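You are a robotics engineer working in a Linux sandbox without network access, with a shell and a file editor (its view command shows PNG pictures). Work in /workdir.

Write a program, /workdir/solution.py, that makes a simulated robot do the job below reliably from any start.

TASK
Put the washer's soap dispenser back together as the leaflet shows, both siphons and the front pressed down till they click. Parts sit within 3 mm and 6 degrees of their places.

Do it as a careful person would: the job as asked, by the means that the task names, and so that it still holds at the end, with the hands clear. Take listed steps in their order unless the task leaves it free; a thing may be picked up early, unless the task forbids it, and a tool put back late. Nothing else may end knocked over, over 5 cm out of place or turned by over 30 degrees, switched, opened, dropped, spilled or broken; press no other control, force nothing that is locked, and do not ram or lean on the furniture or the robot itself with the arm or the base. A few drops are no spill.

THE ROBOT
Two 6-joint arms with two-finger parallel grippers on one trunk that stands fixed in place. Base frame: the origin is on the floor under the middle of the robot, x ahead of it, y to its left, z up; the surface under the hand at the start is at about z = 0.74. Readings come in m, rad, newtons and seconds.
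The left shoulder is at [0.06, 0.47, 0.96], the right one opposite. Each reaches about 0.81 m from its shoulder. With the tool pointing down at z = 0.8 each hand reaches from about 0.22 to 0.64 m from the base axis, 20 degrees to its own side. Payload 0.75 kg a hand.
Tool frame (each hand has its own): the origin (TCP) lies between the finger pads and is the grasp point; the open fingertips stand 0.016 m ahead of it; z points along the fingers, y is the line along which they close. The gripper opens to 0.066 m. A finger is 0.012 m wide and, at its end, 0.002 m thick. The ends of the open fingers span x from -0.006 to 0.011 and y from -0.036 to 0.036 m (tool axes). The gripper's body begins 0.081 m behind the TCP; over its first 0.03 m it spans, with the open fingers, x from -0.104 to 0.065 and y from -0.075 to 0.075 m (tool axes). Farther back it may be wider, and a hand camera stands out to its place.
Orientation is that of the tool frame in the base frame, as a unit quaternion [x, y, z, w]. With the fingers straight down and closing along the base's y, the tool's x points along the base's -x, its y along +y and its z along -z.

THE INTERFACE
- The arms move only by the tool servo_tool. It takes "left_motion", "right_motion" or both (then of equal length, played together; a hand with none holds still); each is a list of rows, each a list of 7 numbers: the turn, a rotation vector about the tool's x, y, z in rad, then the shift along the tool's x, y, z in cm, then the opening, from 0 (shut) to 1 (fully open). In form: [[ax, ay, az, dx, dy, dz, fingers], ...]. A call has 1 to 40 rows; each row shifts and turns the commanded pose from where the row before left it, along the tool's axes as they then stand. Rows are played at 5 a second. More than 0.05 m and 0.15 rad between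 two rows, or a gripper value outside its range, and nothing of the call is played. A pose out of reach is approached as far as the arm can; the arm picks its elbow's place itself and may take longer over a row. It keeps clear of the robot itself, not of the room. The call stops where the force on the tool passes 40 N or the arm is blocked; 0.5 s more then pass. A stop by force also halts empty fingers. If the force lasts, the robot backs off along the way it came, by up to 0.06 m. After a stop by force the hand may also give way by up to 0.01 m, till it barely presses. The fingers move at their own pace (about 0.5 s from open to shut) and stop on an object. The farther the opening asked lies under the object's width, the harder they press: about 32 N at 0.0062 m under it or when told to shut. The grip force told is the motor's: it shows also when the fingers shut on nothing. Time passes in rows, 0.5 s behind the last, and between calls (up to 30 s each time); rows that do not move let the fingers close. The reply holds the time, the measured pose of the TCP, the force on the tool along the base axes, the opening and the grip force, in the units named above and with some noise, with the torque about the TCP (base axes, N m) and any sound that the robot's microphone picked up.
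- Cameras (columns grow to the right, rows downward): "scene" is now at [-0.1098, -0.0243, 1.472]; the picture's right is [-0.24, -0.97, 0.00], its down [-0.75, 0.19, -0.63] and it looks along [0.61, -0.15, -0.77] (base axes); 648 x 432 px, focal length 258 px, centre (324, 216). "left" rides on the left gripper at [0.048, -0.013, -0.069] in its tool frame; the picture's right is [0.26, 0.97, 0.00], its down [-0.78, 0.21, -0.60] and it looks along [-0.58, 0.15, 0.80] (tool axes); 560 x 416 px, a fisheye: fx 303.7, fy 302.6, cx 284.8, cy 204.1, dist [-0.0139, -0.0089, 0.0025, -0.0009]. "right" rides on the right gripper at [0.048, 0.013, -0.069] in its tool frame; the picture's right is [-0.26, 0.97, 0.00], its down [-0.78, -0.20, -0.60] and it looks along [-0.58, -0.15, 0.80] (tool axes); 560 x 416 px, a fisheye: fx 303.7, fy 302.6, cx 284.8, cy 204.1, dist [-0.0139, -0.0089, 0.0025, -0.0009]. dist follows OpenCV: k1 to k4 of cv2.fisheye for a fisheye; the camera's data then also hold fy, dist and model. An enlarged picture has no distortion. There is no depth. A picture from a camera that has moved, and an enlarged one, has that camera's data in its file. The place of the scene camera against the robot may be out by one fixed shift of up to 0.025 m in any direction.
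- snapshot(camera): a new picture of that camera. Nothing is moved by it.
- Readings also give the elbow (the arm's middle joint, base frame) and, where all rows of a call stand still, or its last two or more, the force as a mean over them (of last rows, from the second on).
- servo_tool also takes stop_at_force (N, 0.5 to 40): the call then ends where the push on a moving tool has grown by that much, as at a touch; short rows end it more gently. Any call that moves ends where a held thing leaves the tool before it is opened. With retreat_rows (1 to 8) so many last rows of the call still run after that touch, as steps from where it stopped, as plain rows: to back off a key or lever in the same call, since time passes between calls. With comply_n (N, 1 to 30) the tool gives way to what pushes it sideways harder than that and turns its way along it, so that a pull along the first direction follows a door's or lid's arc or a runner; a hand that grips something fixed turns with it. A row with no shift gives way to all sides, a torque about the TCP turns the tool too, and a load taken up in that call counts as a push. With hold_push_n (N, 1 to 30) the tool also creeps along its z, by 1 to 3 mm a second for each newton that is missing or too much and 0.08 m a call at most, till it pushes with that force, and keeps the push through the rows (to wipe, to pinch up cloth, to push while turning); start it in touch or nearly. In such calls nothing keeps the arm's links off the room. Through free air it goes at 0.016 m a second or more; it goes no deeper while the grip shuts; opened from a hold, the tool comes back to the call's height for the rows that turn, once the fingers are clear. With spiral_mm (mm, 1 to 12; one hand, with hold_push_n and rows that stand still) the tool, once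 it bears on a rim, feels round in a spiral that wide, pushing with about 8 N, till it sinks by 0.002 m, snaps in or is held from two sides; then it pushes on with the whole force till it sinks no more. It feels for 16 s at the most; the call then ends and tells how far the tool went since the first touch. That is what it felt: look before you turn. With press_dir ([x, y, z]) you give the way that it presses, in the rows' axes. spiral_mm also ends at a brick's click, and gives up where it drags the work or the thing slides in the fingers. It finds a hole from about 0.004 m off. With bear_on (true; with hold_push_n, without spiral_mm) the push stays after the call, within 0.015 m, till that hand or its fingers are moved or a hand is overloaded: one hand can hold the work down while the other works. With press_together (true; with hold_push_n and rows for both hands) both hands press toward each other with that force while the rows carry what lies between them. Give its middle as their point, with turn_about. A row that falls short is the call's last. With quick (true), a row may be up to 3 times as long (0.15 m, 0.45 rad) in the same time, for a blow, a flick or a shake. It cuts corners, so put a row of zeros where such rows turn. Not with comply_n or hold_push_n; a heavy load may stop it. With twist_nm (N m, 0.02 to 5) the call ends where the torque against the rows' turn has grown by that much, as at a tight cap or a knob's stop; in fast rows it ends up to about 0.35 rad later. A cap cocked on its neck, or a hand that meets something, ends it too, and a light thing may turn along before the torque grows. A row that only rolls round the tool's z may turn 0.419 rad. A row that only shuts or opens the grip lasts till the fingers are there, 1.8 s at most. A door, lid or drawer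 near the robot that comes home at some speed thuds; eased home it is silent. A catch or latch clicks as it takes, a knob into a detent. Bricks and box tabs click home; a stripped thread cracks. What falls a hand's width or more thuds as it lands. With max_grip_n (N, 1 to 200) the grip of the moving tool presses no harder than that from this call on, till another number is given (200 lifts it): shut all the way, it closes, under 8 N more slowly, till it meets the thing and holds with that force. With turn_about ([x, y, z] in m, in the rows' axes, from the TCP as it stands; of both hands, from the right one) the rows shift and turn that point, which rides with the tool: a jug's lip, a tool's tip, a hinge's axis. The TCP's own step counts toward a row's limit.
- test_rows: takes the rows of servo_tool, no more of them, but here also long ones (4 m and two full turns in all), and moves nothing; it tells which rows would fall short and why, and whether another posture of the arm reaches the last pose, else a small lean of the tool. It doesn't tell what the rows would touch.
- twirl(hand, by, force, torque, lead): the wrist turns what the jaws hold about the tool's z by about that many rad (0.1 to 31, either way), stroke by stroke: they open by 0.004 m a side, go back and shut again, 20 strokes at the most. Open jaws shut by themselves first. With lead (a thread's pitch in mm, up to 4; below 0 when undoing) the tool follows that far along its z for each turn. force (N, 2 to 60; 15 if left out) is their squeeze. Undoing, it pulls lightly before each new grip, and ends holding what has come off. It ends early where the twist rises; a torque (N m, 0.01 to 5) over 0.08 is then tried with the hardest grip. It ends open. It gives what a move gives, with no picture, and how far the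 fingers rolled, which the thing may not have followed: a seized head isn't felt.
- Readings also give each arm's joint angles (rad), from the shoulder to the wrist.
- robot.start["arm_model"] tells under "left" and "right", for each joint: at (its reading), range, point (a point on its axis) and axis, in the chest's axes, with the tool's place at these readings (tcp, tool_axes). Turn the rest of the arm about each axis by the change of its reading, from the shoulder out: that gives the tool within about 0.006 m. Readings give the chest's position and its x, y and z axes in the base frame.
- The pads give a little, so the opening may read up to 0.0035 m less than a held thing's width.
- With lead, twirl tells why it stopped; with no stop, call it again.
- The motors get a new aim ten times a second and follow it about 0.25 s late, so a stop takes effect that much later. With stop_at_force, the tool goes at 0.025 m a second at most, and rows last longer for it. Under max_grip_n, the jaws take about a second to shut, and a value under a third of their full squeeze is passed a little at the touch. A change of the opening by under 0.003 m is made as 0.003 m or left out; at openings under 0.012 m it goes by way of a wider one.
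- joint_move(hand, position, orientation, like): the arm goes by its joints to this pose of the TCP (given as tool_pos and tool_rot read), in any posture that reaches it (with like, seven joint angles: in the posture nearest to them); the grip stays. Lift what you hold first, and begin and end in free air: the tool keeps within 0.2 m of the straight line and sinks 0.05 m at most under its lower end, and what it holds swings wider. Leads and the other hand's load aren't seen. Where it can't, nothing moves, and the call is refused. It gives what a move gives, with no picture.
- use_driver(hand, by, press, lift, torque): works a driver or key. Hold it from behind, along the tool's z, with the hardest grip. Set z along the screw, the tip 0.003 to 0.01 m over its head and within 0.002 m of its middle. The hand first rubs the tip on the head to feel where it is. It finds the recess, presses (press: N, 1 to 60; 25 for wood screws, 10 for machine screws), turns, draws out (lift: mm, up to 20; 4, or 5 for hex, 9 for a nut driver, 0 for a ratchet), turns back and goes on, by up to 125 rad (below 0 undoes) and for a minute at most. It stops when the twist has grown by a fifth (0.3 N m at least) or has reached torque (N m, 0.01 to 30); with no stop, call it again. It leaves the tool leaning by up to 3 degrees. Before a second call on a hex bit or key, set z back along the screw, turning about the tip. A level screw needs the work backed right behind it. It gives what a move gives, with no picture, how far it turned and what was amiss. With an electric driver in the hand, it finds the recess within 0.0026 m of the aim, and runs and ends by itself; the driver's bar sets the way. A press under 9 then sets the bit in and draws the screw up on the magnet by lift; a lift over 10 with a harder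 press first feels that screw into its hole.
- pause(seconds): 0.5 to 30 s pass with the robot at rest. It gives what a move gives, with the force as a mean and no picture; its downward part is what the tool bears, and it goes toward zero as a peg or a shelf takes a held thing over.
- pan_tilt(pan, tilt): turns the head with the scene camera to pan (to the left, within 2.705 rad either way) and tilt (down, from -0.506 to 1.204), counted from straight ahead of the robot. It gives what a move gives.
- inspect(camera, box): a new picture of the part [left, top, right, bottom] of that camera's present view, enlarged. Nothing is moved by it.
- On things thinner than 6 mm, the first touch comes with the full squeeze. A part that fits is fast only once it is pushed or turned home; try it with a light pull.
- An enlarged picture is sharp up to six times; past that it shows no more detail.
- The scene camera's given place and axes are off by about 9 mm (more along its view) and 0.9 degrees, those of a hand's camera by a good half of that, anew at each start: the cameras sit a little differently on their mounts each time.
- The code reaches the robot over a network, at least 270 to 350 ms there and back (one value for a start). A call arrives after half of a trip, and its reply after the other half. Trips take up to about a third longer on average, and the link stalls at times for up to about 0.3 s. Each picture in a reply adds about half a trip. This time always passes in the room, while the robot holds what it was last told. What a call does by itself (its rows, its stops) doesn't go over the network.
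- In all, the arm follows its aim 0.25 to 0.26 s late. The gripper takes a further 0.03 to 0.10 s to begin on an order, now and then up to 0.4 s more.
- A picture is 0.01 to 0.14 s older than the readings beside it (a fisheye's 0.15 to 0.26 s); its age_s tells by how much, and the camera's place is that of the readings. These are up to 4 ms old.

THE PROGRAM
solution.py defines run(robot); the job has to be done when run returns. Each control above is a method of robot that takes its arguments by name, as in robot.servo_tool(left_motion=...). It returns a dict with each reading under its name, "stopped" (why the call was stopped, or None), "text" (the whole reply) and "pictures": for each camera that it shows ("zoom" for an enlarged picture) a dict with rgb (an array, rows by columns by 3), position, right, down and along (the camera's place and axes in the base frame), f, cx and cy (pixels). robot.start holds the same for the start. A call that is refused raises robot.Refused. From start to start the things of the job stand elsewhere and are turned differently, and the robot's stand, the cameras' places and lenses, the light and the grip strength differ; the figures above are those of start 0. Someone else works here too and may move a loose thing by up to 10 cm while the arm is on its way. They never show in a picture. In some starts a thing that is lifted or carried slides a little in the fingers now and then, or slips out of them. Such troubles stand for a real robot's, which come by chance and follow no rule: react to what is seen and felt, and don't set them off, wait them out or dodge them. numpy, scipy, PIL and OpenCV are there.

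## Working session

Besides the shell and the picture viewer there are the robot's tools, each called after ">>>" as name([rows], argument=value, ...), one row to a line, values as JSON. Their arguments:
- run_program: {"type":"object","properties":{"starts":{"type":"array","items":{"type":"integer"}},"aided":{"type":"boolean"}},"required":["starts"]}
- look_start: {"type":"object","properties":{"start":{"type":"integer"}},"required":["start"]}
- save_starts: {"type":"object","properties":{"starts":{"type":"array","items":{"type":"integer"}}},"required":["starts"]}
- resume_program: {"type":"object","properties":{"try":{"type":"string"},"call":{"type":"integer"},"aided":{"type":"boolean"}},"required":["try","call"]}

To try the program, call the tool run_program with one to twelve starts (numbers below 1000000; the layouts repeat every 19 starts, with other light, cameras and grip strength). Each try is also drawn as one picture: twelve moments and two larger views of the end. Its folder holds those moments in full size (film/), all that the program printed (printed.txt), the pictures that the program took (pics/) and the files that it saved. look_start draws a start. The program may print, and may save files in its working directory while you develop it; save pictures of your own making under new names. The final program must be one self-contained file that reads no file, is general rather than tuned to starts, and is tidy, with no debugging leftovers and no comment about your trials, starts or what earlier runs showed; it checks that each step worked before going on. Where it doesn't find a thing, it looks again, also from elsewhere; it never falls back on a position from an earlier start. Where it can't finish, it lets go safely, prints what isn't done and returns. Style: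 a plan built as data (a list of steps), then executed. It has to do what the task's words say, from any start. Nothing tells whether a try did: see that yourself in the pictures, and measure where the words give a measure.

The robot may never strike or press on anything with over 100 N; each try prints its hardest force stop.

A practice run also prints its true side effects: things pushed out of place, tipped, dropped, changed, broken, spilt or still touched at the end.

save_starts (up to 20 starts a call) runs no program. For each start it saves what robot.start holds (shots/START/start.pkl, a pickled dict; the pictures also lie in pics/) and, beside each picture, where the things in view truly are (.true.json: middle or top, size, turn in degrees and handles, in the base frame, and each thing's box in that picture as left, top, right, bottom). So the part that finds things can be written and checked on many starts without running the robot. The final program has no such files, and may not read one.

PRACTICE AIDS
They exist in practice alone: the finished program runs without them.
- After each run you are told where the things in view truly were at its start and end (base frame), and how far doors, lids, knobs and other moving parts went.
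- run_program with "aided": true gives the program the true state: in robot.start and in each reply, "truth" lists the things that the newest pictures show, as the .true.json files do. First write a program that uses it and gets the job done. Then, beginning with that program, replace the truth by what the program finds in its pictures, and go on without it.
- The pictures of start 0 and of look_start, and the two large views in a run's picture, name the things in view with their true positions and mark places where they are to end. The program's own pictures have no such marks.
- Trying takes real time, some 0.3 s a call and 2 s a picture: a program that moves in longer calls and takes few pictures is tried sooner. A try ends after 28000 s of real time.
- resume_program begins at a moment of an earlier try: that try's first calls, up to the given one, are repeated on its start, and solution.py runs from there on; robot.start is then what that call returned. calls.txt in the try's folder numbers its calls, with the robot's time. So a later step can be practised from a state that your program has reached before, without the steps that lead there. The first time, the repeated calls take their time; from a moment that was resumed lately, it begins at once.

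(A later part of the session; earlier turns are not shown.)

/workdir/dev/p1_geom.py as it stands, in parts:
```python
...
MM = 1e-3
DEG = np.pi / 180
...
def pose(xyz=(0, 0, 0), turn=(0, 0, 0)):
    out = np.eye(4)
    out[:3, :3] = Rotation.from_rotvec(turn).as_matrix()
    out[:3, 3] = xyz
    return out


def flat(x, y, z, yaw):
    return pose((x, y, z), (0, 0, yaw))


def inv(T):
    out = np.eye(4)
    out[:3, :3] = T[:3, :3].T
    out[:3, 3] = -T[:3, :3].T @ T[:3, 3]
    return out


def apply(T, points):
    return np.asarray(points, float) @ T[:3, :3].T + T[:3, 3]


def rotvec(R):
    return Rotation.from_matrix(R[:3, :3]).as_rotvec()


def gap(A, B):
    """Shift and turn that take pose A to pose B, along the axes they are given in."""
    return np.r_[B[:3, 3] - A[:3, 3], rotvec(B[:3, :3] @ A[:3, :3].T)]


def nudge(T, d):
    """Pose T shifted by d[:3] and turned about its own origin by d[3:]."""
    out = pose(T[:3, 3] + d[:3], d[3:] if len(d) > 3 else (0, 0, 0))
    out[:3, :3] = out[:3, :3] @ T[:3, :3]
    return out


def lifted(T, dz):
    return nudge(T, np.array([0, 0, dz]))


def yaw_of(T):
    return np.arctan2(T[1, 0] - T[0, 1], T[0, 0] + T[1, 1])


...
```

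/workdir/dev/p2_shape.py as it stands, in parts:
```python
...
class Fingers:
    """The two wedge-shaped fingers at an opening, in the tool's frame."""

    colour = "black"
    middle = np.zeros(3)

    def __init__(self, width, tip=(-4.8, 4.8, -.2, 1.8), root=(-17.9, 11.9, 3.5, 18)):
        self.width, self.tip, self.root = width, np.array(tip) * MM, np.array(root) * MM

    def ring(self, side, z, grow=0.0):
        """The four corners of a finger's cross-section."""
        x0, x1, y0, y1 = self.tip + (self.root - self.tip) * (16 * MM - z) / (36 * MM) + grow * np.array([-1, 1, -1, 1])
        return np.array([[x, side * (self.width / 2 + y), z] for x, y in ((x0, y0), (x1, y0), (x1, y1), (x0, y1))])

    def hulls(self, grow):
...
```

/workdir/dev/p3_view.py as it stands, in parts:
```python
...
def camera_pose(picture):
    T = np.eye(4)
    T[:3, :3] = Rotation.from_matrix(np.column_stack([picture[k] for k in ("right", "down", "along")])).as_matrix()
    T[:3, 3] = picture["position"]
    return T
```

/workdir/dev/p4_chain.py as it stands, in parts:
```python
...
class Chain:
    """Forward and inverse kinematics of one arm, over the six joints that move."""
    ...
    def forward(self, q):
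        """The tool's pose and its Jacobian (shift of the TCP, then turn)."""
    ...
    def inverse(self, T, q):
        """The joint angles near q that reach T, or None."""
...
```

```bash
cd /workdir/dev; python3 - <<'E'
s=open('p2_shape.py').read()
a=s.index('    def __init__(self, width, tip=')
b=s.index('    def ring(')
s=s[:a]+'''    TIP = np.array([-1.3, 8.3, -.2, 1.8]) * MM       # x from, x to, y from, y to at the very end
    ROOT = np.array([-14.4, 15.4, 3.5, 18]) * MM     # the same, 36 mm farther back

    def __init__(self, width):
        self.width = width

'''+s[b:]
s=s.replace('self.tip + (self.root - self.tip)','self.TIP + (self.ROOT - self.TIP)')
s=s.replace('''    middle = np.zeros(3)

    TIP''','''    middle = np.zeros(3)
    TIP''')
open('p2_shape.py','w').write(s)
E
cat > p5_arm.py <<'E'


# ---------------------------------------------------------------- one arm

class Trouble(Exception):
    """A step did not work."""


class Arm:
    """Moves one soft arm to true poses, and looks through its hand's camera."""

    BAND = np.array([2.7, 10.5, 7.8, 1.7, 1.3, 4.7]) * 1e-3     # rad that a joint stays behind, by its friction
    STIFFNESS = np.array([43, 265, 227, 10, 37, 10.])           # N m / rad
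    FULL_WIDTH = 0.066
    LEAST_BEND = 0.42                                           # rad at the elbow; straighter is out of reach

    def __init__(self, robot, side):
        start = robot.start
        self.robot, self.side = robot, side
        self.chain = Chain(start["arm_model"][side], pose(start["chest position"], rotvec(np.transpose(start["chest axes"]))))
        self.q, self.sounds = self.chain.zero, []
        self._note(start)
        self.aim = self.read.copy()
        self.ahead, self.behind = self.BAND.copy(), -self.BAND
        self.opening = self.width / self.FULL_WIDTH
        self.bias = np.zeros(6)
        self.lens = start["pictures"][side]
        self.mount = inv(self.read) @ camera_pose(self.lens)
        self.eye = self.mount

    @property
    def tool(self):
        """The true pose of the tool, as far as it is known."""
        return nudge(self.read, self.bias)

    def _note(self, reply):
        self.read = pose(reply[self.side + "_tool_pos"], Rotation.from_quat(reply[self.side + "_tool_rot"]).as_rotvec())
        self.width = reply[self.side + "_width"]
        q = np.array(reply[self.side + "_joint angles"])[self.chain.used]
        fine = self.chain.inverse(self.read, q)
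        self.q = q if fine is None else fine

    def joints(self, T, near=None):
        """The joint angles for a true pose, or None where it is out of reach."""
        q = self.chain.inverse(nudge(T, -self.bias), self.q if near is None else near)
        if q is None or q[2] < self.LEAST_BEND or (np.abs(q - self.chain.limits.mean(1)) > np.diff(self.chain.limits)[:, 0] / 2 - .06).any():
            return None
        return q

    def path(self, goal, speed=.1, start=None, q=None):
        """Joint angles row by row along a straight line, turning whichever way the wrist allows; or None."""
        start, first = self.tool if start is None else start, self.q if q is None else q
        swing = yaw_of(goal @ inv(start))
        for yaw in (swing, swing - 2 * np.pi * np.sign(swing)):
            lean = rotvec(flat(0, 0, 0, -yaw) @ goal @ inv(start))
            shift = goal[:3, 3] - start[:3, 3]
            count = int(max(np.linalg.norm(shift) / (.2 * speed), (abs(yaw) + np.linalg.norm(lean)) / min(.11, 2 * speed))) + 1
            rows = [first]
            for s in np.arange(1, count + 1) / count:
                rows.append(self.joints(nudge(nudge(start, np.r_[s * shift, s * lean]), np.r_[0, 0, 0, 0, 0, s * yaw]), rows[-1]))
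                if rows[-1] is None:
                    break
            else:
                return rows
        return None

    def _play(self, aims, **options):
        """Command the joint aims, one a row. Returns why the robot stopped, if it did."""
        rows = []
        for goal in (self.chain.forward(q)[0] for q in aims):
            d = gap(self.aim, goal)
            parts = int(max(np.linalg.norm(d[:3]) / .045, np.linalg.norm(d[3:]) / .14)) + 1
            for _ in range(parts):
                step = inv(self.aim) @ nudge(self.aim, d / parts)
                rows.append([*rotvec(step), *(100 * step[:3, 3]), self.opening])
                self.aim = self.aim @ step
        for at in range(0, len(rows), 40):
            reply = self.robot.servo_tool(**{self.side + "_motion": np.array(rows[at:at + 40]).tolist()}, **options)
            self._note(reply)
            self.sounds += [line for line in reply["text"].splitlines() if "click" in line.lower()]
            if reply["stopped"]:
                self.aim = self.chain.forward(self.q + (self.ahead + self.behind) / 2)[0]
                return reply["stopped"]
        return None

    def move(self, goal, speed=.1, free=True):
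        """Go straight to a true pose, leading each joint by its friction. In free air, learn that lead."""
        rows = self.path(goal, speed)
        if rows is None:
            raise Trouble("the %s hand cannot reach there" % self.side)
        rows = np.array(rows)
        middle, half = (self.ahead + self.behind) / 2, (self.ahead - self.behind) / 2
        way = np.diff(rows, axis=0)
        way = np.clip(way * len(way) / 4e-4, -1, 1)
        aims = list(rows[1:] + middle + half * way)
        stopped = self._play([rows[0] + middle + half * way[0]] + aims + [aims[-1]] * 3 + [rows[-1] + middle])
        if stopped:
            raise Trouble("the %s hand was stopped: %s" % (self.side, stopped))
        if free:
            miss = rows[-1] - self.q
            far = np.abs(rows[-1] - rows[0]).max() > .03
            self.ahead = self.ahead + miss * ((way[-1] > .5) | far)
            self.behind = self.behind + miss * ((way[-1] < -.5) | far)
            middle, half = (self.ahead + self.behind) / 2, np.clip((self.ahead - self.behind) / 2, .6 * self.BAND, 1.4 * self.BAND)
            self.ahead, self.behind = middle + half, middle - half

    def settle(self, goal, within=.4 * MM, speed=.1, point=(0, 0, .03)):
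        """Move, and correct until the point (tool frame) is that near its goal."""
        for _ in range(5):
            self.move(goal, speed)
            if np.linalg.norm(apply(self.tool, point) - apply(goal, point)) < within and np.linalg.norm(gap(self.tool, goal)[3:]) < 15 * within:
                return
E
cat > /tmp/body.py <<'E'
def down(p,yaw,pitch=0): return flat(*p,yaw*DEG)@np.diag([-1.,1,-1,1])@pose(turn=(0,pitch*DEG,0))
np.set_printoptions(precision=2,suppress=True,linewidth=170)
def run(robot):
    L,R=Arm(robot,'left'),Arm(robot,'right')
    L.move(down([.42,.33,1.02],0))
    rng=np.random.default_rng(0)
    def rep(tag,T):
        d=gap(T,R.tool); print(tag,d[:3]*1e3,d[3:]/DEG,(R.ahead+R.behind)*500,(R.ahead-R.behind)*500)
    for base in(down([.38,0.05,.9],90,-25),down([.38,-.3,.9],0)):
        for k in range(3): R.move(base); rep('base',base)
        for i in range(8):
            T=nudge(base,np.r_[rng.normal(size=3)*.0015,rng.normal(size=3)*.005])
            for k in range(3): R.move(T); rep(' '*k+'s',T)
        R._note(robot.pause(seconds=5)); rep('pause',T)
        for dz in(-.01,-.02,-.04,0):
            R.move(lifted(T,dz),.02); rep('dz',lifted(T,dz))
E
cat p1_geom.py p2_shape.py p3_view.py p4_chain.py p5_arm.py /tmp/body.py > ../solution.py
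```

```text
(no output)
```

>>> run_program(starts=[3])

```text
start 3: the program crashed; ended at 14 s after 4 calls; force stops 0; side effects: none; picture: runs/006_start3/film.png
truly, at the start (base frame, m): soap dispenser middle [0.393, 0.175, 0.765], turned 146.0 degrees; soap divider middle [0.414, -0.297, 0.778], turned -95.0 degrees; prewash insert middle [0.37, -0.101, 0.778], turned 151.0 degrees; bleach siphon middle [0.393, -0.239, 0.774], turned -100.0 degrees; softener siphon middle [0.464, -0.229, 0.774], turned -95.0 degrees; dispenser front middle [0.406, -0.371, 0.786], turned -95.0 degrees; draining board middle [0.419, -0.24, 0.752], turned -95.0 degrees
truly, at the end (base frame, m): soap dispenser middle [0.393, 0.175, 0.765], turned 146.0 degrees; soap divider middle [0.414, -0.297, 0.778], turned -95.0 degrees; prewash insert middle [0.37, -0.101, 0.778], turned 151.0 degrees; bleach siphon middle [0.393, -0.239, 0.774], turned -100.0 degrees; softener siphon middle [0.464, -0.229, 0.774], turned -95.0 degrees; dispenser front middle [0.406, -0.371, 0.786], turned -95.0 degrees; draining board middle [0.419, -0.24, 0.752], turned -95.0 degrees; teal t-shirt middle [0.63, 0.533, 0.781], its own corners (two of the hem, then the upper outer ends) [[0.694, 0.533, 0.746], [0.633, 0.53, 0.746], [0.595, 0.627, 0.746], [0.68, 0.452, 0.746]], the middle of its top edge [0.555, 0.562, 0.751], 18% lying open; dispenser leaflet middle [0.761, -0.086, 0.873], turned -94.0 degrees; washing tub middle [0.715, 0.54, 0.777], turned 0.0 degrees
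base [-2.7  0.7 -4.3] [-0.58  0.43 -0.07] [-4.93 -8.34  3.6   3.49 -5.85 -9.37] [ 2.7 10.5  7.8  1.7  1.3  4.7]
base [ 0.1 -2.1 -5. ] [-0.25  0.34  0.33] [ -2.97 -10.3   -0.69   0.08  -4.7   -2.95] [ 1.62 12.46  4.68  1.02  0.78  2.82]
base [ 18.1 -30.7  17.9] [ 0.66 -0.42 -0.34] [ 28.01  29.82 -44.67 -12.58  -2.92  31.44] [ 3.78  6.3  10.92  2.38  1.82  6.58]
Traceback (most recent call last):
  File "solution.py", line 523, in run
    for k in range(3): R.move(T); rep(' '*k+'s',T)
                       ~~~~~~^^^
  File "solution.py", line 494, in move
    stopped = self._play([rows[0] + middle + half * way[0]] + aims + [aims[-1]] * 3 + [rows[-1] + middle])
  File "solution.py", line 473, in _play
    rows.append([*rotvec(step), *(100 * step[:3, 3]), self.opening])
                  ~~~~~~^^^^^^
  File "solution.py", line 36, in rotvec
    return Rotation.from_matrix(R[:3, :3]).as_rotvec()
           ~~~~~~~~~~~~~~~~~~~~^^^^^^^^^^^
  File "scipy/spatial/transform/_rotation.pyx", line 1143, in scipy.spatial.transform._rotation.Rotation.from_matrix
ValueError: Non-positive determinant (left-handed or null coordinate frame) in rotation matrix 0: [[ 4.38e+35 -8.01e+34  1.15e+36]
 [-8.01e+34  1.47e+34 -2.11e+35]
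 [ 1.15e+36 -2.11e+35  3.03e+36]].
```

```bash
cd /workdir; cut -c1-140 runs/006_start3/printed.txt
```

```text
base [-2.7  0.7 -4.3] [-0.58  0.43 -0.07] [-4.93 -8.34  3.6   3.49 -5.85 -9.37] [ 2.7 10.5  7.8  1.7  1.3  4.7]
base [ 0.1 -2.1 -5. ] [-0.25  0.34  0.33] [ -2.97 -10.3   -0.69   0.08  -4.7   -2.95] [ 1.62 12.46  4.68  1.02  0.78  2.82]
base [ 18.1 -30.7  17.9] [ 0.66 -0.42 -0.34] [ 28.01  29.82 -44.67 -12.58  -2.92  31.44] [ 3.78  6.3  10.92  2.38  1.82  6.58]
Traceback (most recent call last):
  File "solution.py", line 523, in run
    for k in range(3): R.move(T); rep(' '*k+'s',T)
                       ~~~~~~^^^
  File "solution.py", line 494, in move
    stopped = self._play([rows[0] + middle + half * way[0]] + aims + [aims[-1]] * 3 + [rows[-1] + middle])
  File "solution.py", line 473, in _play
    rows.append([*rotvec(step), *(100 * step[:3, 3]), self.opening])
                  ~~~~~~^^^^^^
  File "solution.py", line 36, in rotvec
    return Rotation.from_matrix(R[:3, :3]).as_rotvec()
           ~~~~~~~~~~~~~~~~~~~~^^^^^^^^^^^
  File "scipy/spatial/transform/_rotation.pyx", line 1143, in scipy.spatial.transform._rotation.Rotation.from_matrix
ValueError: Non-positive determinant (left-handed or null coordinate frame) in rotation matrix 0: [[ 4.38e+35 -8.01e+34  1.15e+36]
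 [-8.01e+34  1.47e+34 -2.11e+35]
 [ 1.15e+36 -2.11e+35  3.03e+36]].
```

```bash
cd /workdir/dev; python3 - <<'E'
s=open('p5_arm.py').read()
s=s.replace('''                step = inv(self.aim) @ nudge(self.aim, d / parts)
                rows.append([*rotvec(step), *(100 * step[:3, 3]), self.opening])
                self.aim = self.aim @ step
''','''                shift, turn = d.reshape(2, 3) @ self.aim[:3, :3] / parts
                rows.append([*turn, *(100 * shift), self.opening])
                self.aim = nudge(self.aim, d / parts)
''')
open('p5_arm.py','w').write(s)
s=open('p1_geom.py').read()
s=s.replace('''    out = pose(T[:3, 3] + d[:3], d[3:] if len(d) > 3 else (0, 0, 0))
    out[:3, :3] = out[:3, :3] @ T[:3, :3]
    return out
''','''    turn = Rotation.from_rotvec(d[3:] if len(d) > 3 else (0, 0, 0)) * Rotation.from_matrix(T[:3, :3])
    return pose(T[:3, 3] + d[:3], turn.as_rotvec())
''')
open('p1_geom.py','w').write(s)
E
cat p1_geom.py p2_shape.py p3_view.py p4_chain.py p5_arm.py /tmp/body.py > ../solution.py
```

```text
(no output)
```

>>> run_program(starts=[3])

```text
start 3: the program ran to its end; ended at 160 s after 65 calls; force stops 0; side effects: none; picture: runs/007_start3/film.png
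truly, at the start (base frame, m): soap dispenser middle [0.393, 0.175, 0.765], turned 146.0 degrees; soap divider middle [0.414, -0.297, 0.778], turned -95.0 degrees; prewash insert middle [0.37, -0.101, 0.778], turned 151.0 degrees; bleach siphon middle [0.393, -0.239, 0.774], turned -100.0 degrees; softener siphon middle [0.464, -0.229, 0.774], turned -95.0 degrees; dispenser front middle [0.406, -0.371, 0.786], turned -95.0 degrees; draining board middle [0.419, -0.24, 0.752], turned -95.0 degrees
truly, at the end (base frame, m): soap dispenser middle [0.393, 0.175, 0.765], turned 146.0 degrees; soap divider middle [0.414, -0.297, 0.778], turned -95.0 degrees; prewash insert middle [0.37, -0.101, 0.778], turned 151.0 degrees; bleach siphon middle [0.393, -0.239, 0.774], turned -100.0 degrees; softener siphon middle [0.464, -0.229, 0.774], turned -95.0 degrees; dispenser front middle [0.406, -0.371, 0.786], turned -95.0 degrees; draining board middle [0.419, -0.24, 0.752], turned -95.0 degrees; network plug middle [0.566, -0.438, 0.746], turned 90.0 degrees; network plug middle [0.566, -0.482, 0.746], turned 90.0 degrees; power plug middle [0.568, -0.582, 0.745], turned 90.0 degrees; teal t-shirt middle [0.63, 0.533, 0.781], its own corners (two of the hem, then the upper outer ends) [[0.694, 0.533, 0.746], [0.633, 0.53, 0.746], [0.595, 0.627, 0.746], [0.68, 0.452, 0.746]], the middle of its top edge [0.555, 0.562, 0.751], 18% lying open; bottom letter boxes door middle [0.547, -0.606, 1.07], turned to 0.0 degrees (shut 0.0, open 105.0); blue network lead middle [0.698, -0.46, 0.743]; dispenser leaflet middle [0.761, -0.086, 0.873], turned -94.0 degrees; black power lead middle [0.698, -0.56, 0.742]; washing tub middle [0.715, 0.54, 0.777], turned 0.0 degrees
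truly, parts that move: bottom letter boxes door turns from 0 (shut) to 105 (open) degrees: 0 at the start, 0 to 0 on the way, 0 at the end
0.91] [0.14 0.25 0.19] [  0.67  -1.76  -6.37 -15.08   2.51   7.91] [3.1  8.44 5.57 1.02 0.78 2.82]
s [ 0.42 -1.18  0.35] [-0.17 -0.02 -0.2 ] [  1.61  -1.56  -6.   -13.52   1.34   6.4 ] [3.78 8.64 5.2  1.02 0.78 2.82]
 s [ 0.32  0.22 -0.35] [-0.06 -0.13  0.03] [  1.03  -1.97  -6.1  -12.41   2.6    5.56] [3.2  8.23 5.1  2.13 0.78 3.66]
  s [0.42 0.82 0.05] [ 0.17 -0.13 -0.08] [  0.76  -2.05  -5.89 -13.31   4.17   5.01] [3.47 8.3  4.89 1.23 1.82 4.21]
s [1.19 0.83 0.37] [-0.08  0.07 -0.04] [  0.35  -4.37  -1.97 -12.97   4.17   4.12] [ 3.78 10.62  8.81  1.58  1.82  5.11]
 s [-1.01 -0.27  0.07] [-0.2   0.19 -0.04] [ -0.36  -4.15  -2.14 -12.15   1.86   2.68] [ 3.78 10.41  8.63  2.38  1.82  6.55]
  s [-0.11  0.03  0.37] [ 0.04 -0.15 -0.15] [ -0.66  -2.97  -3.08 -11.74   2.95   0.83] [ 3.78 11.59  9.57  2.38  0.78  6.58]
s [ 0.23 -0.7   0.02] [-0.05  0.11 -0.03] [  0.38  -3.36  -3.08 -11.84   1.74   1.66] [ 3.78 11.2   9.57  2.28  1.82  6.58]
 s [-0.27 -0.9   0.02] [-0.05  0.11 -0.03] [  1.34  -2.97  -3.59 -11.84   0.83   2.39] [ 3.78 10.82  9.06  2.28  1.82  6.58]
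  s [ 1.03  0.8  -0.48] [ 0.07 -0.01 -0.03] [  1.32  -5.02  -1.64 -11.84   1.27   2.37] [3.76 8.76 7.12 2.28 1.38 6.56]
s [-0.78  2.45  0.03] [ 0.09 -0.01  0.32] [ -1.85  -5.43  -1.04 -12.54   1.53   2.33] [3.78 9.16 7.72 1.58 1.12 6.58]
 s [-1.38 -0.35  0.53] [ 0.09 -0.01  0.2 ] [ -1.98  -2.74  -3.73 -13.26   1.99   2.33] [3.78 6.48 5.04 2.3  1.58 6.58]
  s [-1.08 -1.05  0.53] [-0.03 -0.01  0.09] [ -1.55  -0.22  -6.18 -12.96   1.91   3.39] [3.35 9.   7.49 2.   1.5  6.58]
s [ 0.73 -1.36 -0.55] [ 0.1   0.04 -0.3 ] [  1.08  -0.63  -6.66 -14.01   2.87   3.96] [3.78 8.59 7.97 2.38 1.82 6.58]
 s [ 1.83 -0.26  0.65] [ 0.1  -0.3  -0.18] [  2.31  -0.69  -5.33 -13.43   4.31   3.33] [3.78 8.65 6.64 1.8  1.82 5.95]
  s [-0.17 -0.16 -0.45] [-0.02 -0.07  0.16] [  2.15  -0.69  -6.52 -12.93   5.74   4.34] [3.62 8.65 5.46 2.31 1.82 4.95]
pause [ 0.03  0.04 -0.35] [-0.02 -0.07  0.16] [  2.15  -0.69  -6.52 -12.93   5.74   4.34] [3.62 8.65 5.46 2.31 1.82 4.95]
dz [-0.17 -0.06  1.25] [-0.13  0.16  0.05] [  1.91  -0.36  -4.56 -12.5    1.69   4.31] [3.78 8.98 7.42 2.38 1.82 4.91]
dz [-0.67  0.14 -0.45] [0.1  0.16 0.05] [  2.23  -0.64  -5.95 -15.82   1.74   7.29] [3.78 8.98 7.42 2.38 1.82 4.91]
dz [1.03 0.24 0.25] [-0.02 -0.3  -0.07] [  1.48  -0.48  -5.16 -12.34   5.24   3.29] [3.78 8.98 7.42 2.38 1.82 4.91]
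dz [-1.17 -0.26 -0.05] [-0.02  0.16  0.16] [  1.14   1.27  -7.81 -13.5    3.56   6.36] [3.78 8.98 7.42 2.38 1.82 4.91]
```

```bash
cd /workdir; cut -c1-140 runs/007_start3/printed.txt | head -45
```

```text
base [-2.5  0.5 -4.2] [-0.58  0.43 -0.07] [-4.41 -8.06  3.42  3.33 -6.09 -8.84] [ 2.7 10.5  7.8  1.7  1.3  4.7]
base [ 1.7  0.1 -3. ] [0.24 0.2  0.21] [ -2.07 -11.81   4.61  -1.68  -4.39  -2.57] [ 1.62 14.25  8.99  1.02  0.78  2.82]
base [ 2.1 -2.5 -1.5] [-0.17  0.05 -0.24] [  0.43 -11.42   1.77  -1.45  -3.55  -1.88] [ 3.78 13.86  6.15  1.02  1.62  3.51]
s [ 0.11 -1.5  -0.16] [-0.36 -0.06  0.1 ] [  0.68 -10.72   1.1    1.02  -5.9   -1.92] [ 3.78 13.16  6.82  1.02  0.78  3.55]
 s [1.81 2.   0.74] [ 0.29 -0.2  -0.02] [  0.96 -13.97   7.61   0.87  -6.12  -1.92] [3.78 9.9  4.68 1.02 1.   3.55]
  s [ 0.21 -0.   -3.36] [-0.12  0.09 -0.2 ] [  0.91 -16.32   6.51   1.13  -3.58  -3.18] [ 3.72 12.25  4.68  1.02  0.78  2.82]
s [-0.16 -1.42  3.26] [-0.14 -0.01  0.11] [  1.4  -13.07   6.4    2.18  -7.84  -3.07] [ 3.78 14.7   4.79  1.02  0.78  2.92]
 s [-0.06 -0.52 -0.44] [-0.05  0.08  0.05] [  1.81 -12.93   5.49   1.51  -8.08  -2.08] [ 3.78 14.7   5.7   1.02  1.02  3.92]
  s [-0.66 -0.42 -0.04] [-0.14  0.3   0.18] [  2.21 -13.65   7.11  -0.14 -12.02  -0.77] [ 3.78 13.97  4.68  2.38  1.82  5.22]
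s [0.19 1.33 1.87] [ 0.53 -0.25 -0.33] [ 0.95 -8.79  1.87 -1.49 -0.17 -4.54] [ 3.78 13.97  4.68  2.38  1.82  5.22]
 s [-1.01 -1.17 -1.73] [-0.47  0.1   0.33] [ 0.62 -9.57  1.5  -0.08 -3.37 -3.08] [ 3.78 13.2   5.05  1.02  0.78  3.76]
  s [0.29 1.13 1.17] [ 0.2  -0.18  0.1 ] [ 0.25 -9.87  3.56 -0.09 -2.97 -2.4 ] [ 3.78 13.51  4.68  1.02  0.78  4.44]
s [-0.82 -0.86 -2.21] [-0.4   0.45  0.21] [  0.71 -12.5    5.66  -1.28  -8.15  -1.28] [ 3.32 10.88  4.68  1.02  0.78  3.32]
 s [-0.22 -0.26 -1.61] [-0.31  0.08  0.04] [  0.38 -14.34   7.1    0.24 -10.15  -2.23] [ 3.   12.73  6.13  1.02  1.82  2.82]
  s [ 1.38  1.04 -0.91] [ 0.19 -0.22 -0.11] [  0.52 -16.34   8.75   0.71  -7.21  -2.3 ] [ 2.86 14.7   7.78  1.48  0.78  2.89]
s [0.14 1.16 1.12] [ 0.25 -0.08  0.14] [  0.39 -16.78  10.84  -0.59  -7.05  -0.77] [ 2.98 14.26  5.69  2.38  0.94  4.42]
 s [-0.86 -1.54  0.62] [-0.16  0.05 -0.08] [  0.36 -13.57   6.38   0.22  -6.96  -1.73] [ 3.02 11.05  4.68  1.57  1.03  3.45]
  s [-1.06 -1.14  0.92] [-0.07  0.15 -0.14] [  0.36 -10.49   2.42  -0.02  -6.96  -3.14] [ 3.02 14.14  8.64  1.34  1.03  4.86]
s [ 0.41 -0.49 -1.16] [-0.07  0.02 -0.08] [  0.76 -10.95   1.46   0.22  -6.06  -3.27] [ 3.43 14.6   7.69  1.57  0.78  5.  ]
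 s [1.51 1.81 3.54] [ 0.42 -0.32 -0.08] [  0.8  -11.03   6.56   0.58  -6.28  -4.12] [ 3.46 14.68  4.68  1.93  0.78  5.84]
  s [-0.09  0.71  1.44] [ 0.11 -0.07  0.31] [  0.8  -11.03   9.27  -0.19  -8.3   -1.7 ] [ 3.46 14.68  7.39  1.17  1.82  3.42]
s [-0.52 -0.71 -1.98] [-0.19  0.21 -0.13] [  0.82 -11.52   7.28  -0.36  -7.92  -2.81] [ 3.44 14.7   5.41  1.33  1.44  4.53]
 s [ 0.38  0.19 -0.68] [ 0.23 -0.24  0.01] [  0.82 -10.67   3.97  -0.86  -2.9   -0.9 ] [ 3.44 13.85  8.72  1.84  1.82  2.82]
  s [ 0.78 -0.01 -0.48] [-0.19 -0.18  0.11] [  0.82 -12.24   6.52   1.45  -4.34  -0.85] [ 3.44 12.27  6.17  1.02  0.78  2.87]
s [-1.32  1.33  1.3 ] [0.17 0.03 0.04] [ -1.76 -11.07   7.91  -0.23  -4.32  -2.66] [ 3.44 12.27  6.17  1.02  0.78  2.87]
 s [-1.52 -1.17 -2.9 ] [-0.67  0.33  0.19] [ -2.44 -13.35   8.81   1.58  -4.32  -3.59] [ 3.78 10.    7.08  1.02  0.78  3.81]
  s [-0.32 -0.07 -2.5 ] [-0.24 -0.03 -0.06] [ -3.19 -14.81   7.87   3.46  -3.02  -4.96] [ 3.78 11.46  6.14  2.38  0.78  5.18]
pause [-1.12 -0.67 -2.2 ] [-0.32  0.36  0.03] [ -3.19 -14.81   7.87   3.46  -3.02  -4.96] [ 3.78 11.46  6.14  2.38  0.78  5.18]
dz [0.08 1.13 1.5 ] [0.33 0.03 0.03] [ -3.06 -14.78   9.55   1.08  -2.83  -3.88] [ 3.65 11.49  7.82  1.02  0.78  4.09]
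dz [-1.82 -2.07  1.4 ] [-0.08  0.29  0.01] [-2.73 -9.76  2.78  1.08 -3.37 -3.13] [ 3.78 14.7   4.68  1.02  1.32  3.34]
dz [ 0.58  0.23 -2.3 ] [-0.26  0.14 -0.1 ] [ -2.57 -17.75  11.22   3.65  -8.08  -7.32] [ 3.78 14.7   4.68  1.02  1.32  3.34]
dz [-1.32 -0.97 -0.7 ] [-0.    0.17  0.15] [ -2.34 -13.46   0.92  -0.63  -5.05  -2.31] [ 3.78 14.7   4.68  1.02  1.32  3.34]
base [0.3 3.2 4.9] [ 1.26 -0.69  0.  ] [ -2.14   1.41  -1.11 -16.59   2.97   5.76] [ 3.78 14.7   4.68  1.02  1.32  3.34]
base [-0.9 -2.  -5.3] [-0.69  0.8  -0.11] [ -2.14  -5.72  -1.41 -14.27   1.4    4.35] [3.78 7.57 4.98 1.02 0.78 2.82]
base [ 0.2 -0.5 -0.9] [0.   0.11 0.  ] [ -1.14  -6.88  -1.52 -14.81   1.79   5.61] [3.78 8.74 5.09 1.02 0.78 2.82]
s [-0.1  -1.87  0.46] [-0.11  0.23 -0.3 ] [  1.09  -6.4   -1.31 -14.9   -1.13   5.26] [3.78 9.23 4.89 1.12 0.78 2.82]
 s [-0.1  -1.17  0.56] [ 0.    0.   -0.07] [  2.46  -5.02  -2.17 -14.9   -1.65   6.  ] [ 3.78 10.61  4.68  1.12  1.3   2.82]
  s [ 0.2  -0.07  0.66] [ 0.   -0.23  0.04] [  2.17  -3.67  -2.79 -14.9   -0.61   5.56] [ 3.5  11.96  5.3   1.12  0.78  2.82]
s [0.93 0.81 1.96] [ 0.26 -0.35  0.08] [  2.11  -1.65  -1.86 -15.54   0.18   6.46] [3.56 9.94 6.24 1.02 0.78 3.72]
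 s [-0.77 -0.79 -0.84] [-0.2   0.11  0.07] [  2.11  -1.8   -3.27 -14.3    0.07   6.36] [3.56 9.78 4.83 1.02 0.78 3.63]
  s [ 0.33  0.11 -0.34] [ 0.14 -0.12 -0.04] [  2.53  -1.72  -4.06 -15.02   2.29   6.81] [3.14 9.7  5.62 1.02 0.78 3.18]
s [-1.55  0.45 -1.01] [-0.2   0.14  0.07] [  0.42  -1.96  -5.67 -13.88   2.27   4.78] [3.78 9.46 7.23 1.02 0.78 5.21]
 s [ 0.15 -0.05  0.69] [-0.09 -0.09  0.07] [ -0.01  -1.35  -5.19 -12.67   2.27   4.41] [3.78 8.85 6.75 2.23 0.78 5.58]
  s [-0.85 -0.05 -0.91] [0.14 0.25 0.19] [  0.67  -1.76  -6.37 -15.08   2.51   7.91] [3.1  8.44 5.57 1.02 0.78 2.82]
s [ 0.42 -1.18  0.35] [-0.17 -0.02 -0.2 ] [  1.61  -1.56  -6.   -13.52   1.34   6.4 ] [3.78 8.64 5.2  1.02 0.78 2.82]
```

```bash
cd /workdir; ls; ls dev runs; cat dev/p1_geom.py dev/p2_shape.py
```

```text
dev
mont.py
pics
runs
shots
solution.py
start0
dev:
bundle.py
lib.py
p1_geom.py
p2_shape.py
p3_view.py
p4_chain.py
p5_arm.py
t1.py
t2.py
t3.py
t3m.py
t4.py
t5.py
t6.py
t7.py

runs:
002_start0
003_start0
004_start0
005_start0
006_start3
007_start3
import itertools

import cv2
import numpy as np
from scipy.spatial.transform import Rotation

MM = 1e-3
DEG = np.pi / 180


# ---------------------------------------------------------------- poses (4 x 4)

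def pose(xyz=(0, 0, 0), turn=(0, 0, 0)):
    out = np.eye(4)
    out[:3, :3] = Rotation.from_rotvec(turn).as_matrix()
    out[:3, 3] = xyz
    return out


def flat(x, y, z, yaw):
    return pose((x, y, z), (0, 0, yaw))


def inv(T):
    out = np.eye(4)
    out[:3, :3] = T[:3, :3].T
    out[:3, 3] = -T[:3, :3].T @ T[:3, 3]
    return out


def apply(T, points):
    return np.asarray(points, float) @ T[:3, :3].T + T[:3, 3]


def rotvec(R):
    return Rotation.from_matrix(R[:3, :3]).as_rotvec()


def gap(A, B):
    """Shift and turn that take pose A to pose B, along the axes they are given in."""
    return np.r_[B[:3, 3] - A[:3, 3], rotvec(B[:3, :3] @ A[:3, :3].T)]


def nudge(T, d):
    """Pose T shifted by d[:3] and turned about its own origin by d[3:]."""
    turn = Rotation.from_rotvec(d[3:] if len(d) > 3 else (0, 0, 0)) * Rotation.from_matrix(T[:3, :3])
    return pose(T[:3, 3] + d[:3], turn.as_rotvec())


def lifted(T, dz):
    return nudge(T, np.array([0, 0, dz]))


def yaw_of(T):
    return np.arctan2(T[1, 0] - T[0, 1], T[0, 0] + T[1, 1])


def tilt_of(T):
    return np.arccos(np.clip(T[2, 2], -1, 1))


def wrap(angle):
    return (angle + np.pi) % (2 * np.pi) - np.pi


def unit(v):
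    return v / (np.linalg.norm(v, axis=-1, keepdims=True) + 1e-12)


# ---------------------------------------------------------------- shapes

class Shape:
    """A rigid thing made of boxes and upright rods (mm), with points along its edges.

    A box is (x0, x1, y0, y1, z0, z1, edge radius), a rod (x, y, radius, z0, z1).
    """

    def __init__(self, colour, boxes, rods=(), step=2.0, corner=0.0):
        self.colour = colour
        boxes = np.array(boxes, float) * MM
        self.rods = np.array(rods, float).reshape(-1, 5) * MM
        cores = [(x - .7 * r, x + .7 * r, y - .7 * r, y + .7 * r, z0, z1) for x, y, r, z0, z1 in self.rods]
        solids = np.vstack([boxes[:, :6], np.reshape(cores, (-1, 6))])
        self.low, self.high = solids[:, 0::2], solids[:, 1::2]
        self.bounds = np.array([self.low.min(0), self.high.max(0)])
        self.middle = self.bounds.mean(0)
        self.corners = np.array([c for box in zip(self.low, self.high) for c in itertools.product(*zip(*box))])
        rows = []
        for box in boxes:
            rows += self._box_edges(box, step * MM, corner * MM)
        for x, y, r, z0, z1 in self.rods:
            for z in np.arange(z0 + 3 * MM, z1 - 3 * MM, step * MM):
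                for side in (1, -1):
                    rows.append([x, y, z, 0, 0, 1, side, 0, 0, 0, 0, 0, r, 2])
        rows = np.array(rows)
        self.point, self.tangent, self.face_a, self.face_b = (rows[:, i:i + 3] for i in (0, 3, 6, 9))
        self.radius, self.kind = rows[:, 12], rows[:, 13]

    def _box_edges(self, box, step, corner):
        """Rows of point, tangent, two face normals, radius and kind (0 ridge, 1 groove)."""
        low, high, radius, eye, rows = box[0:6:2], box[1:6:2], box[6], np.eye(3), []
        for k, sa, sb in itertools.product(range(3), (-1, 1), (-1, 1)):
            i, j = (k + 1) % 3, (k + 2) % 3
            span = high[k] - low[k] - 2 * radius
            if span < 4 * MM:
                continue
            count = max(2, int(span / step))
            points = np.tile(np.where(sa * eye[i] + sb * eye[j] > 0, high, low), (count, 1))
            points[:, k] = low[k] + radius + span * (np.arange(count) + .5) / count
            a, b = sa * eye[i], sb * eye[j]
            both, only_a, only_b = (self.holds(points + 0.2 * MM * d) for d in (a + b, a - b, b - a))
            in_corner = (np.abs(points[:, :2] - self.middle[:2]) > self.bounds[1, :2] - self.middle[:2] - corner).all(1)
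            for p, ab, oa, ob in zip(*(v[~in_corner] for v in (points, both, only_a, only_b))):
                if not (ab or oa or ob):
                    rows.append([*(p - radius * (a + b)), *eye[k], *a, *b, radius, 0])
                elif ab and oa != ob:
                    rows.append([*p, *eye[k], *(-a if oa else a), *(b if oa else -b), 0, 1])
        return rows

    def holds(self, points, margin=0.0):
        p = points[:, None]
        return ((p > self.low - margin) & (p < self.high + margin)).all(2).any(1)

    def blocks(self, points, eye, margin=0.0):
        """Whether the thing lies between each point and the eye."""
        ray = (eye - points)[:, None]
        ray = np.where(np.abs(ray) < 1e-9, 1e-9, ray)
        t0, t1 = (self.low - margin - points[:, None]) / ray, (self.high + margin - points[:, None]) / ray
        enter, leave = np.minimum(t0, t1).max(2), np.maximum(t0, t1).min(2)
        return ((enter < leave) & (leave > 0) & (enter < 1)).any(1)

    def edges(self, eye, every=1):
        """Edge points seen from the eye: place, tangent, a direction to one side, and which side is the thing's."""
        p, t, a, b, r, kind = (v[::every] for v in (self.point, self.tangent, self.face_a, self.face_b, self.radius, self.kind))
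        sight = eye - p
        sight = unit(sight - t * (sight * t).sum(1, keepdims=True))
        across = np.cross(t, sight)
        facing_a, facing_b = (sight * a).sum(1), (sight * b).sum(1)
        outline = (kind == 2) | (kind == 0) & ((facing_a > 0) != (facing_b > 0))
        crease = (kind < 2) & (facing_a > .08) & (facing_b > .08)
        side = np.where(kind == 2, a[:, 0], np.sign((across * (a + b)).sum(1)))
        out = np.where(outline[:, None], across * side[:, None], unit(a + b))
        place = p + r[:, None] * out
        probe = np.where((kind == 0)[:, None], p + (r[:, None] + .1 * MM) * (a + b), place + .2 * MM * out)
        keep = np.flatnonzero(outline | crease)
        keep = keep[~self.blocks(probe[keep], eye)]
        inward = np.where(outline[:, None], -out, np.where((a[:, 2] > b[:, 2])[:, None], -b, -a))
        if self.colour == "white":
            top = np.maximum(a[:, 2] * (facing_a > .1), b[:, 2] * (facing_b > .1)) > .5
            signed = (top & (kind == 0))[keep]
        else:
            behind = probe[keep] + 3 * (probe[keep] - eye)
            signed = outline[keep] & ~self.blocks(behind, probe[keep] + .3 * MM * out[keep])
        return place[keep], t[keep], inward[keep], signed


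class Fingers:
    """The two wedge-shaped fingers at an opening, in the tool's frame."""

    colour = "black"
    middle = np.zeros(3)
    TIP = np.array([-1.3, 8.3, -.2, 1.8]) * MM       # x from, x to, y from, y to at the very end
    ROOT = np.array([-14.4, 15.4, 3.5, 18]) * MM     # the same, 36 mm farther back

    def __init__(self, width):
        self.width = width

    def ring(self, side, z, grow=0.0):
        """The four corners of a finger's cross-section."""
        x0, x1, y0, y1 = self.TIP + (self.ROOT - self.TIP) * (16 * MM - z) / (36 * MM) + grow * np.array([-1, 1, -1, 1])
        return np.array([[x, side * (self.width / 2 + y), z] for x, y in ((x0, y0), (x1, y0), (x1, y1), (x0, y1))])

    def hulls(self, grow):
        return [np.vstack([self.ring(side, 16 * MM + grow, grow), self.ring(side, -20 * MM, grow),
                           self.ring(side, -50 * MM, grow + 2 * MM)]) for side in (1, -1)]

    def edges(self, eye, every=1):
        rows = []
        for side in (1, -1):
            tip, root = self.ring(side, 16 * MM), self.ring(side, -12 * MM)
            corners = np.vstack([tip, root])
            for a, b in [(tip[k], end[j]) for k in range(4) for end, j in ((root, k), (tip, k - 1))]:
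                normal = unit(np.cross(b - a, eye - a))
                heights = (corners - a) @ normal
                if heights.min() > -1e-6 or heights.max() < 1e-6:
                    count = int(np.linalg.norm(b - a) / (.6 * MM))
                    for s in (np.arange(1, count - 1) + .5) / count:
                        rows.append([*(a + s * (b - a)), *unit(b - a), *(normal * np.sign(heights.mean()))])
        rows = np.array(rows)[::every]
        return rows[:, :3], rows[:, 3:6], rows[:, 6:], np.ones(len(rows), bool)
```

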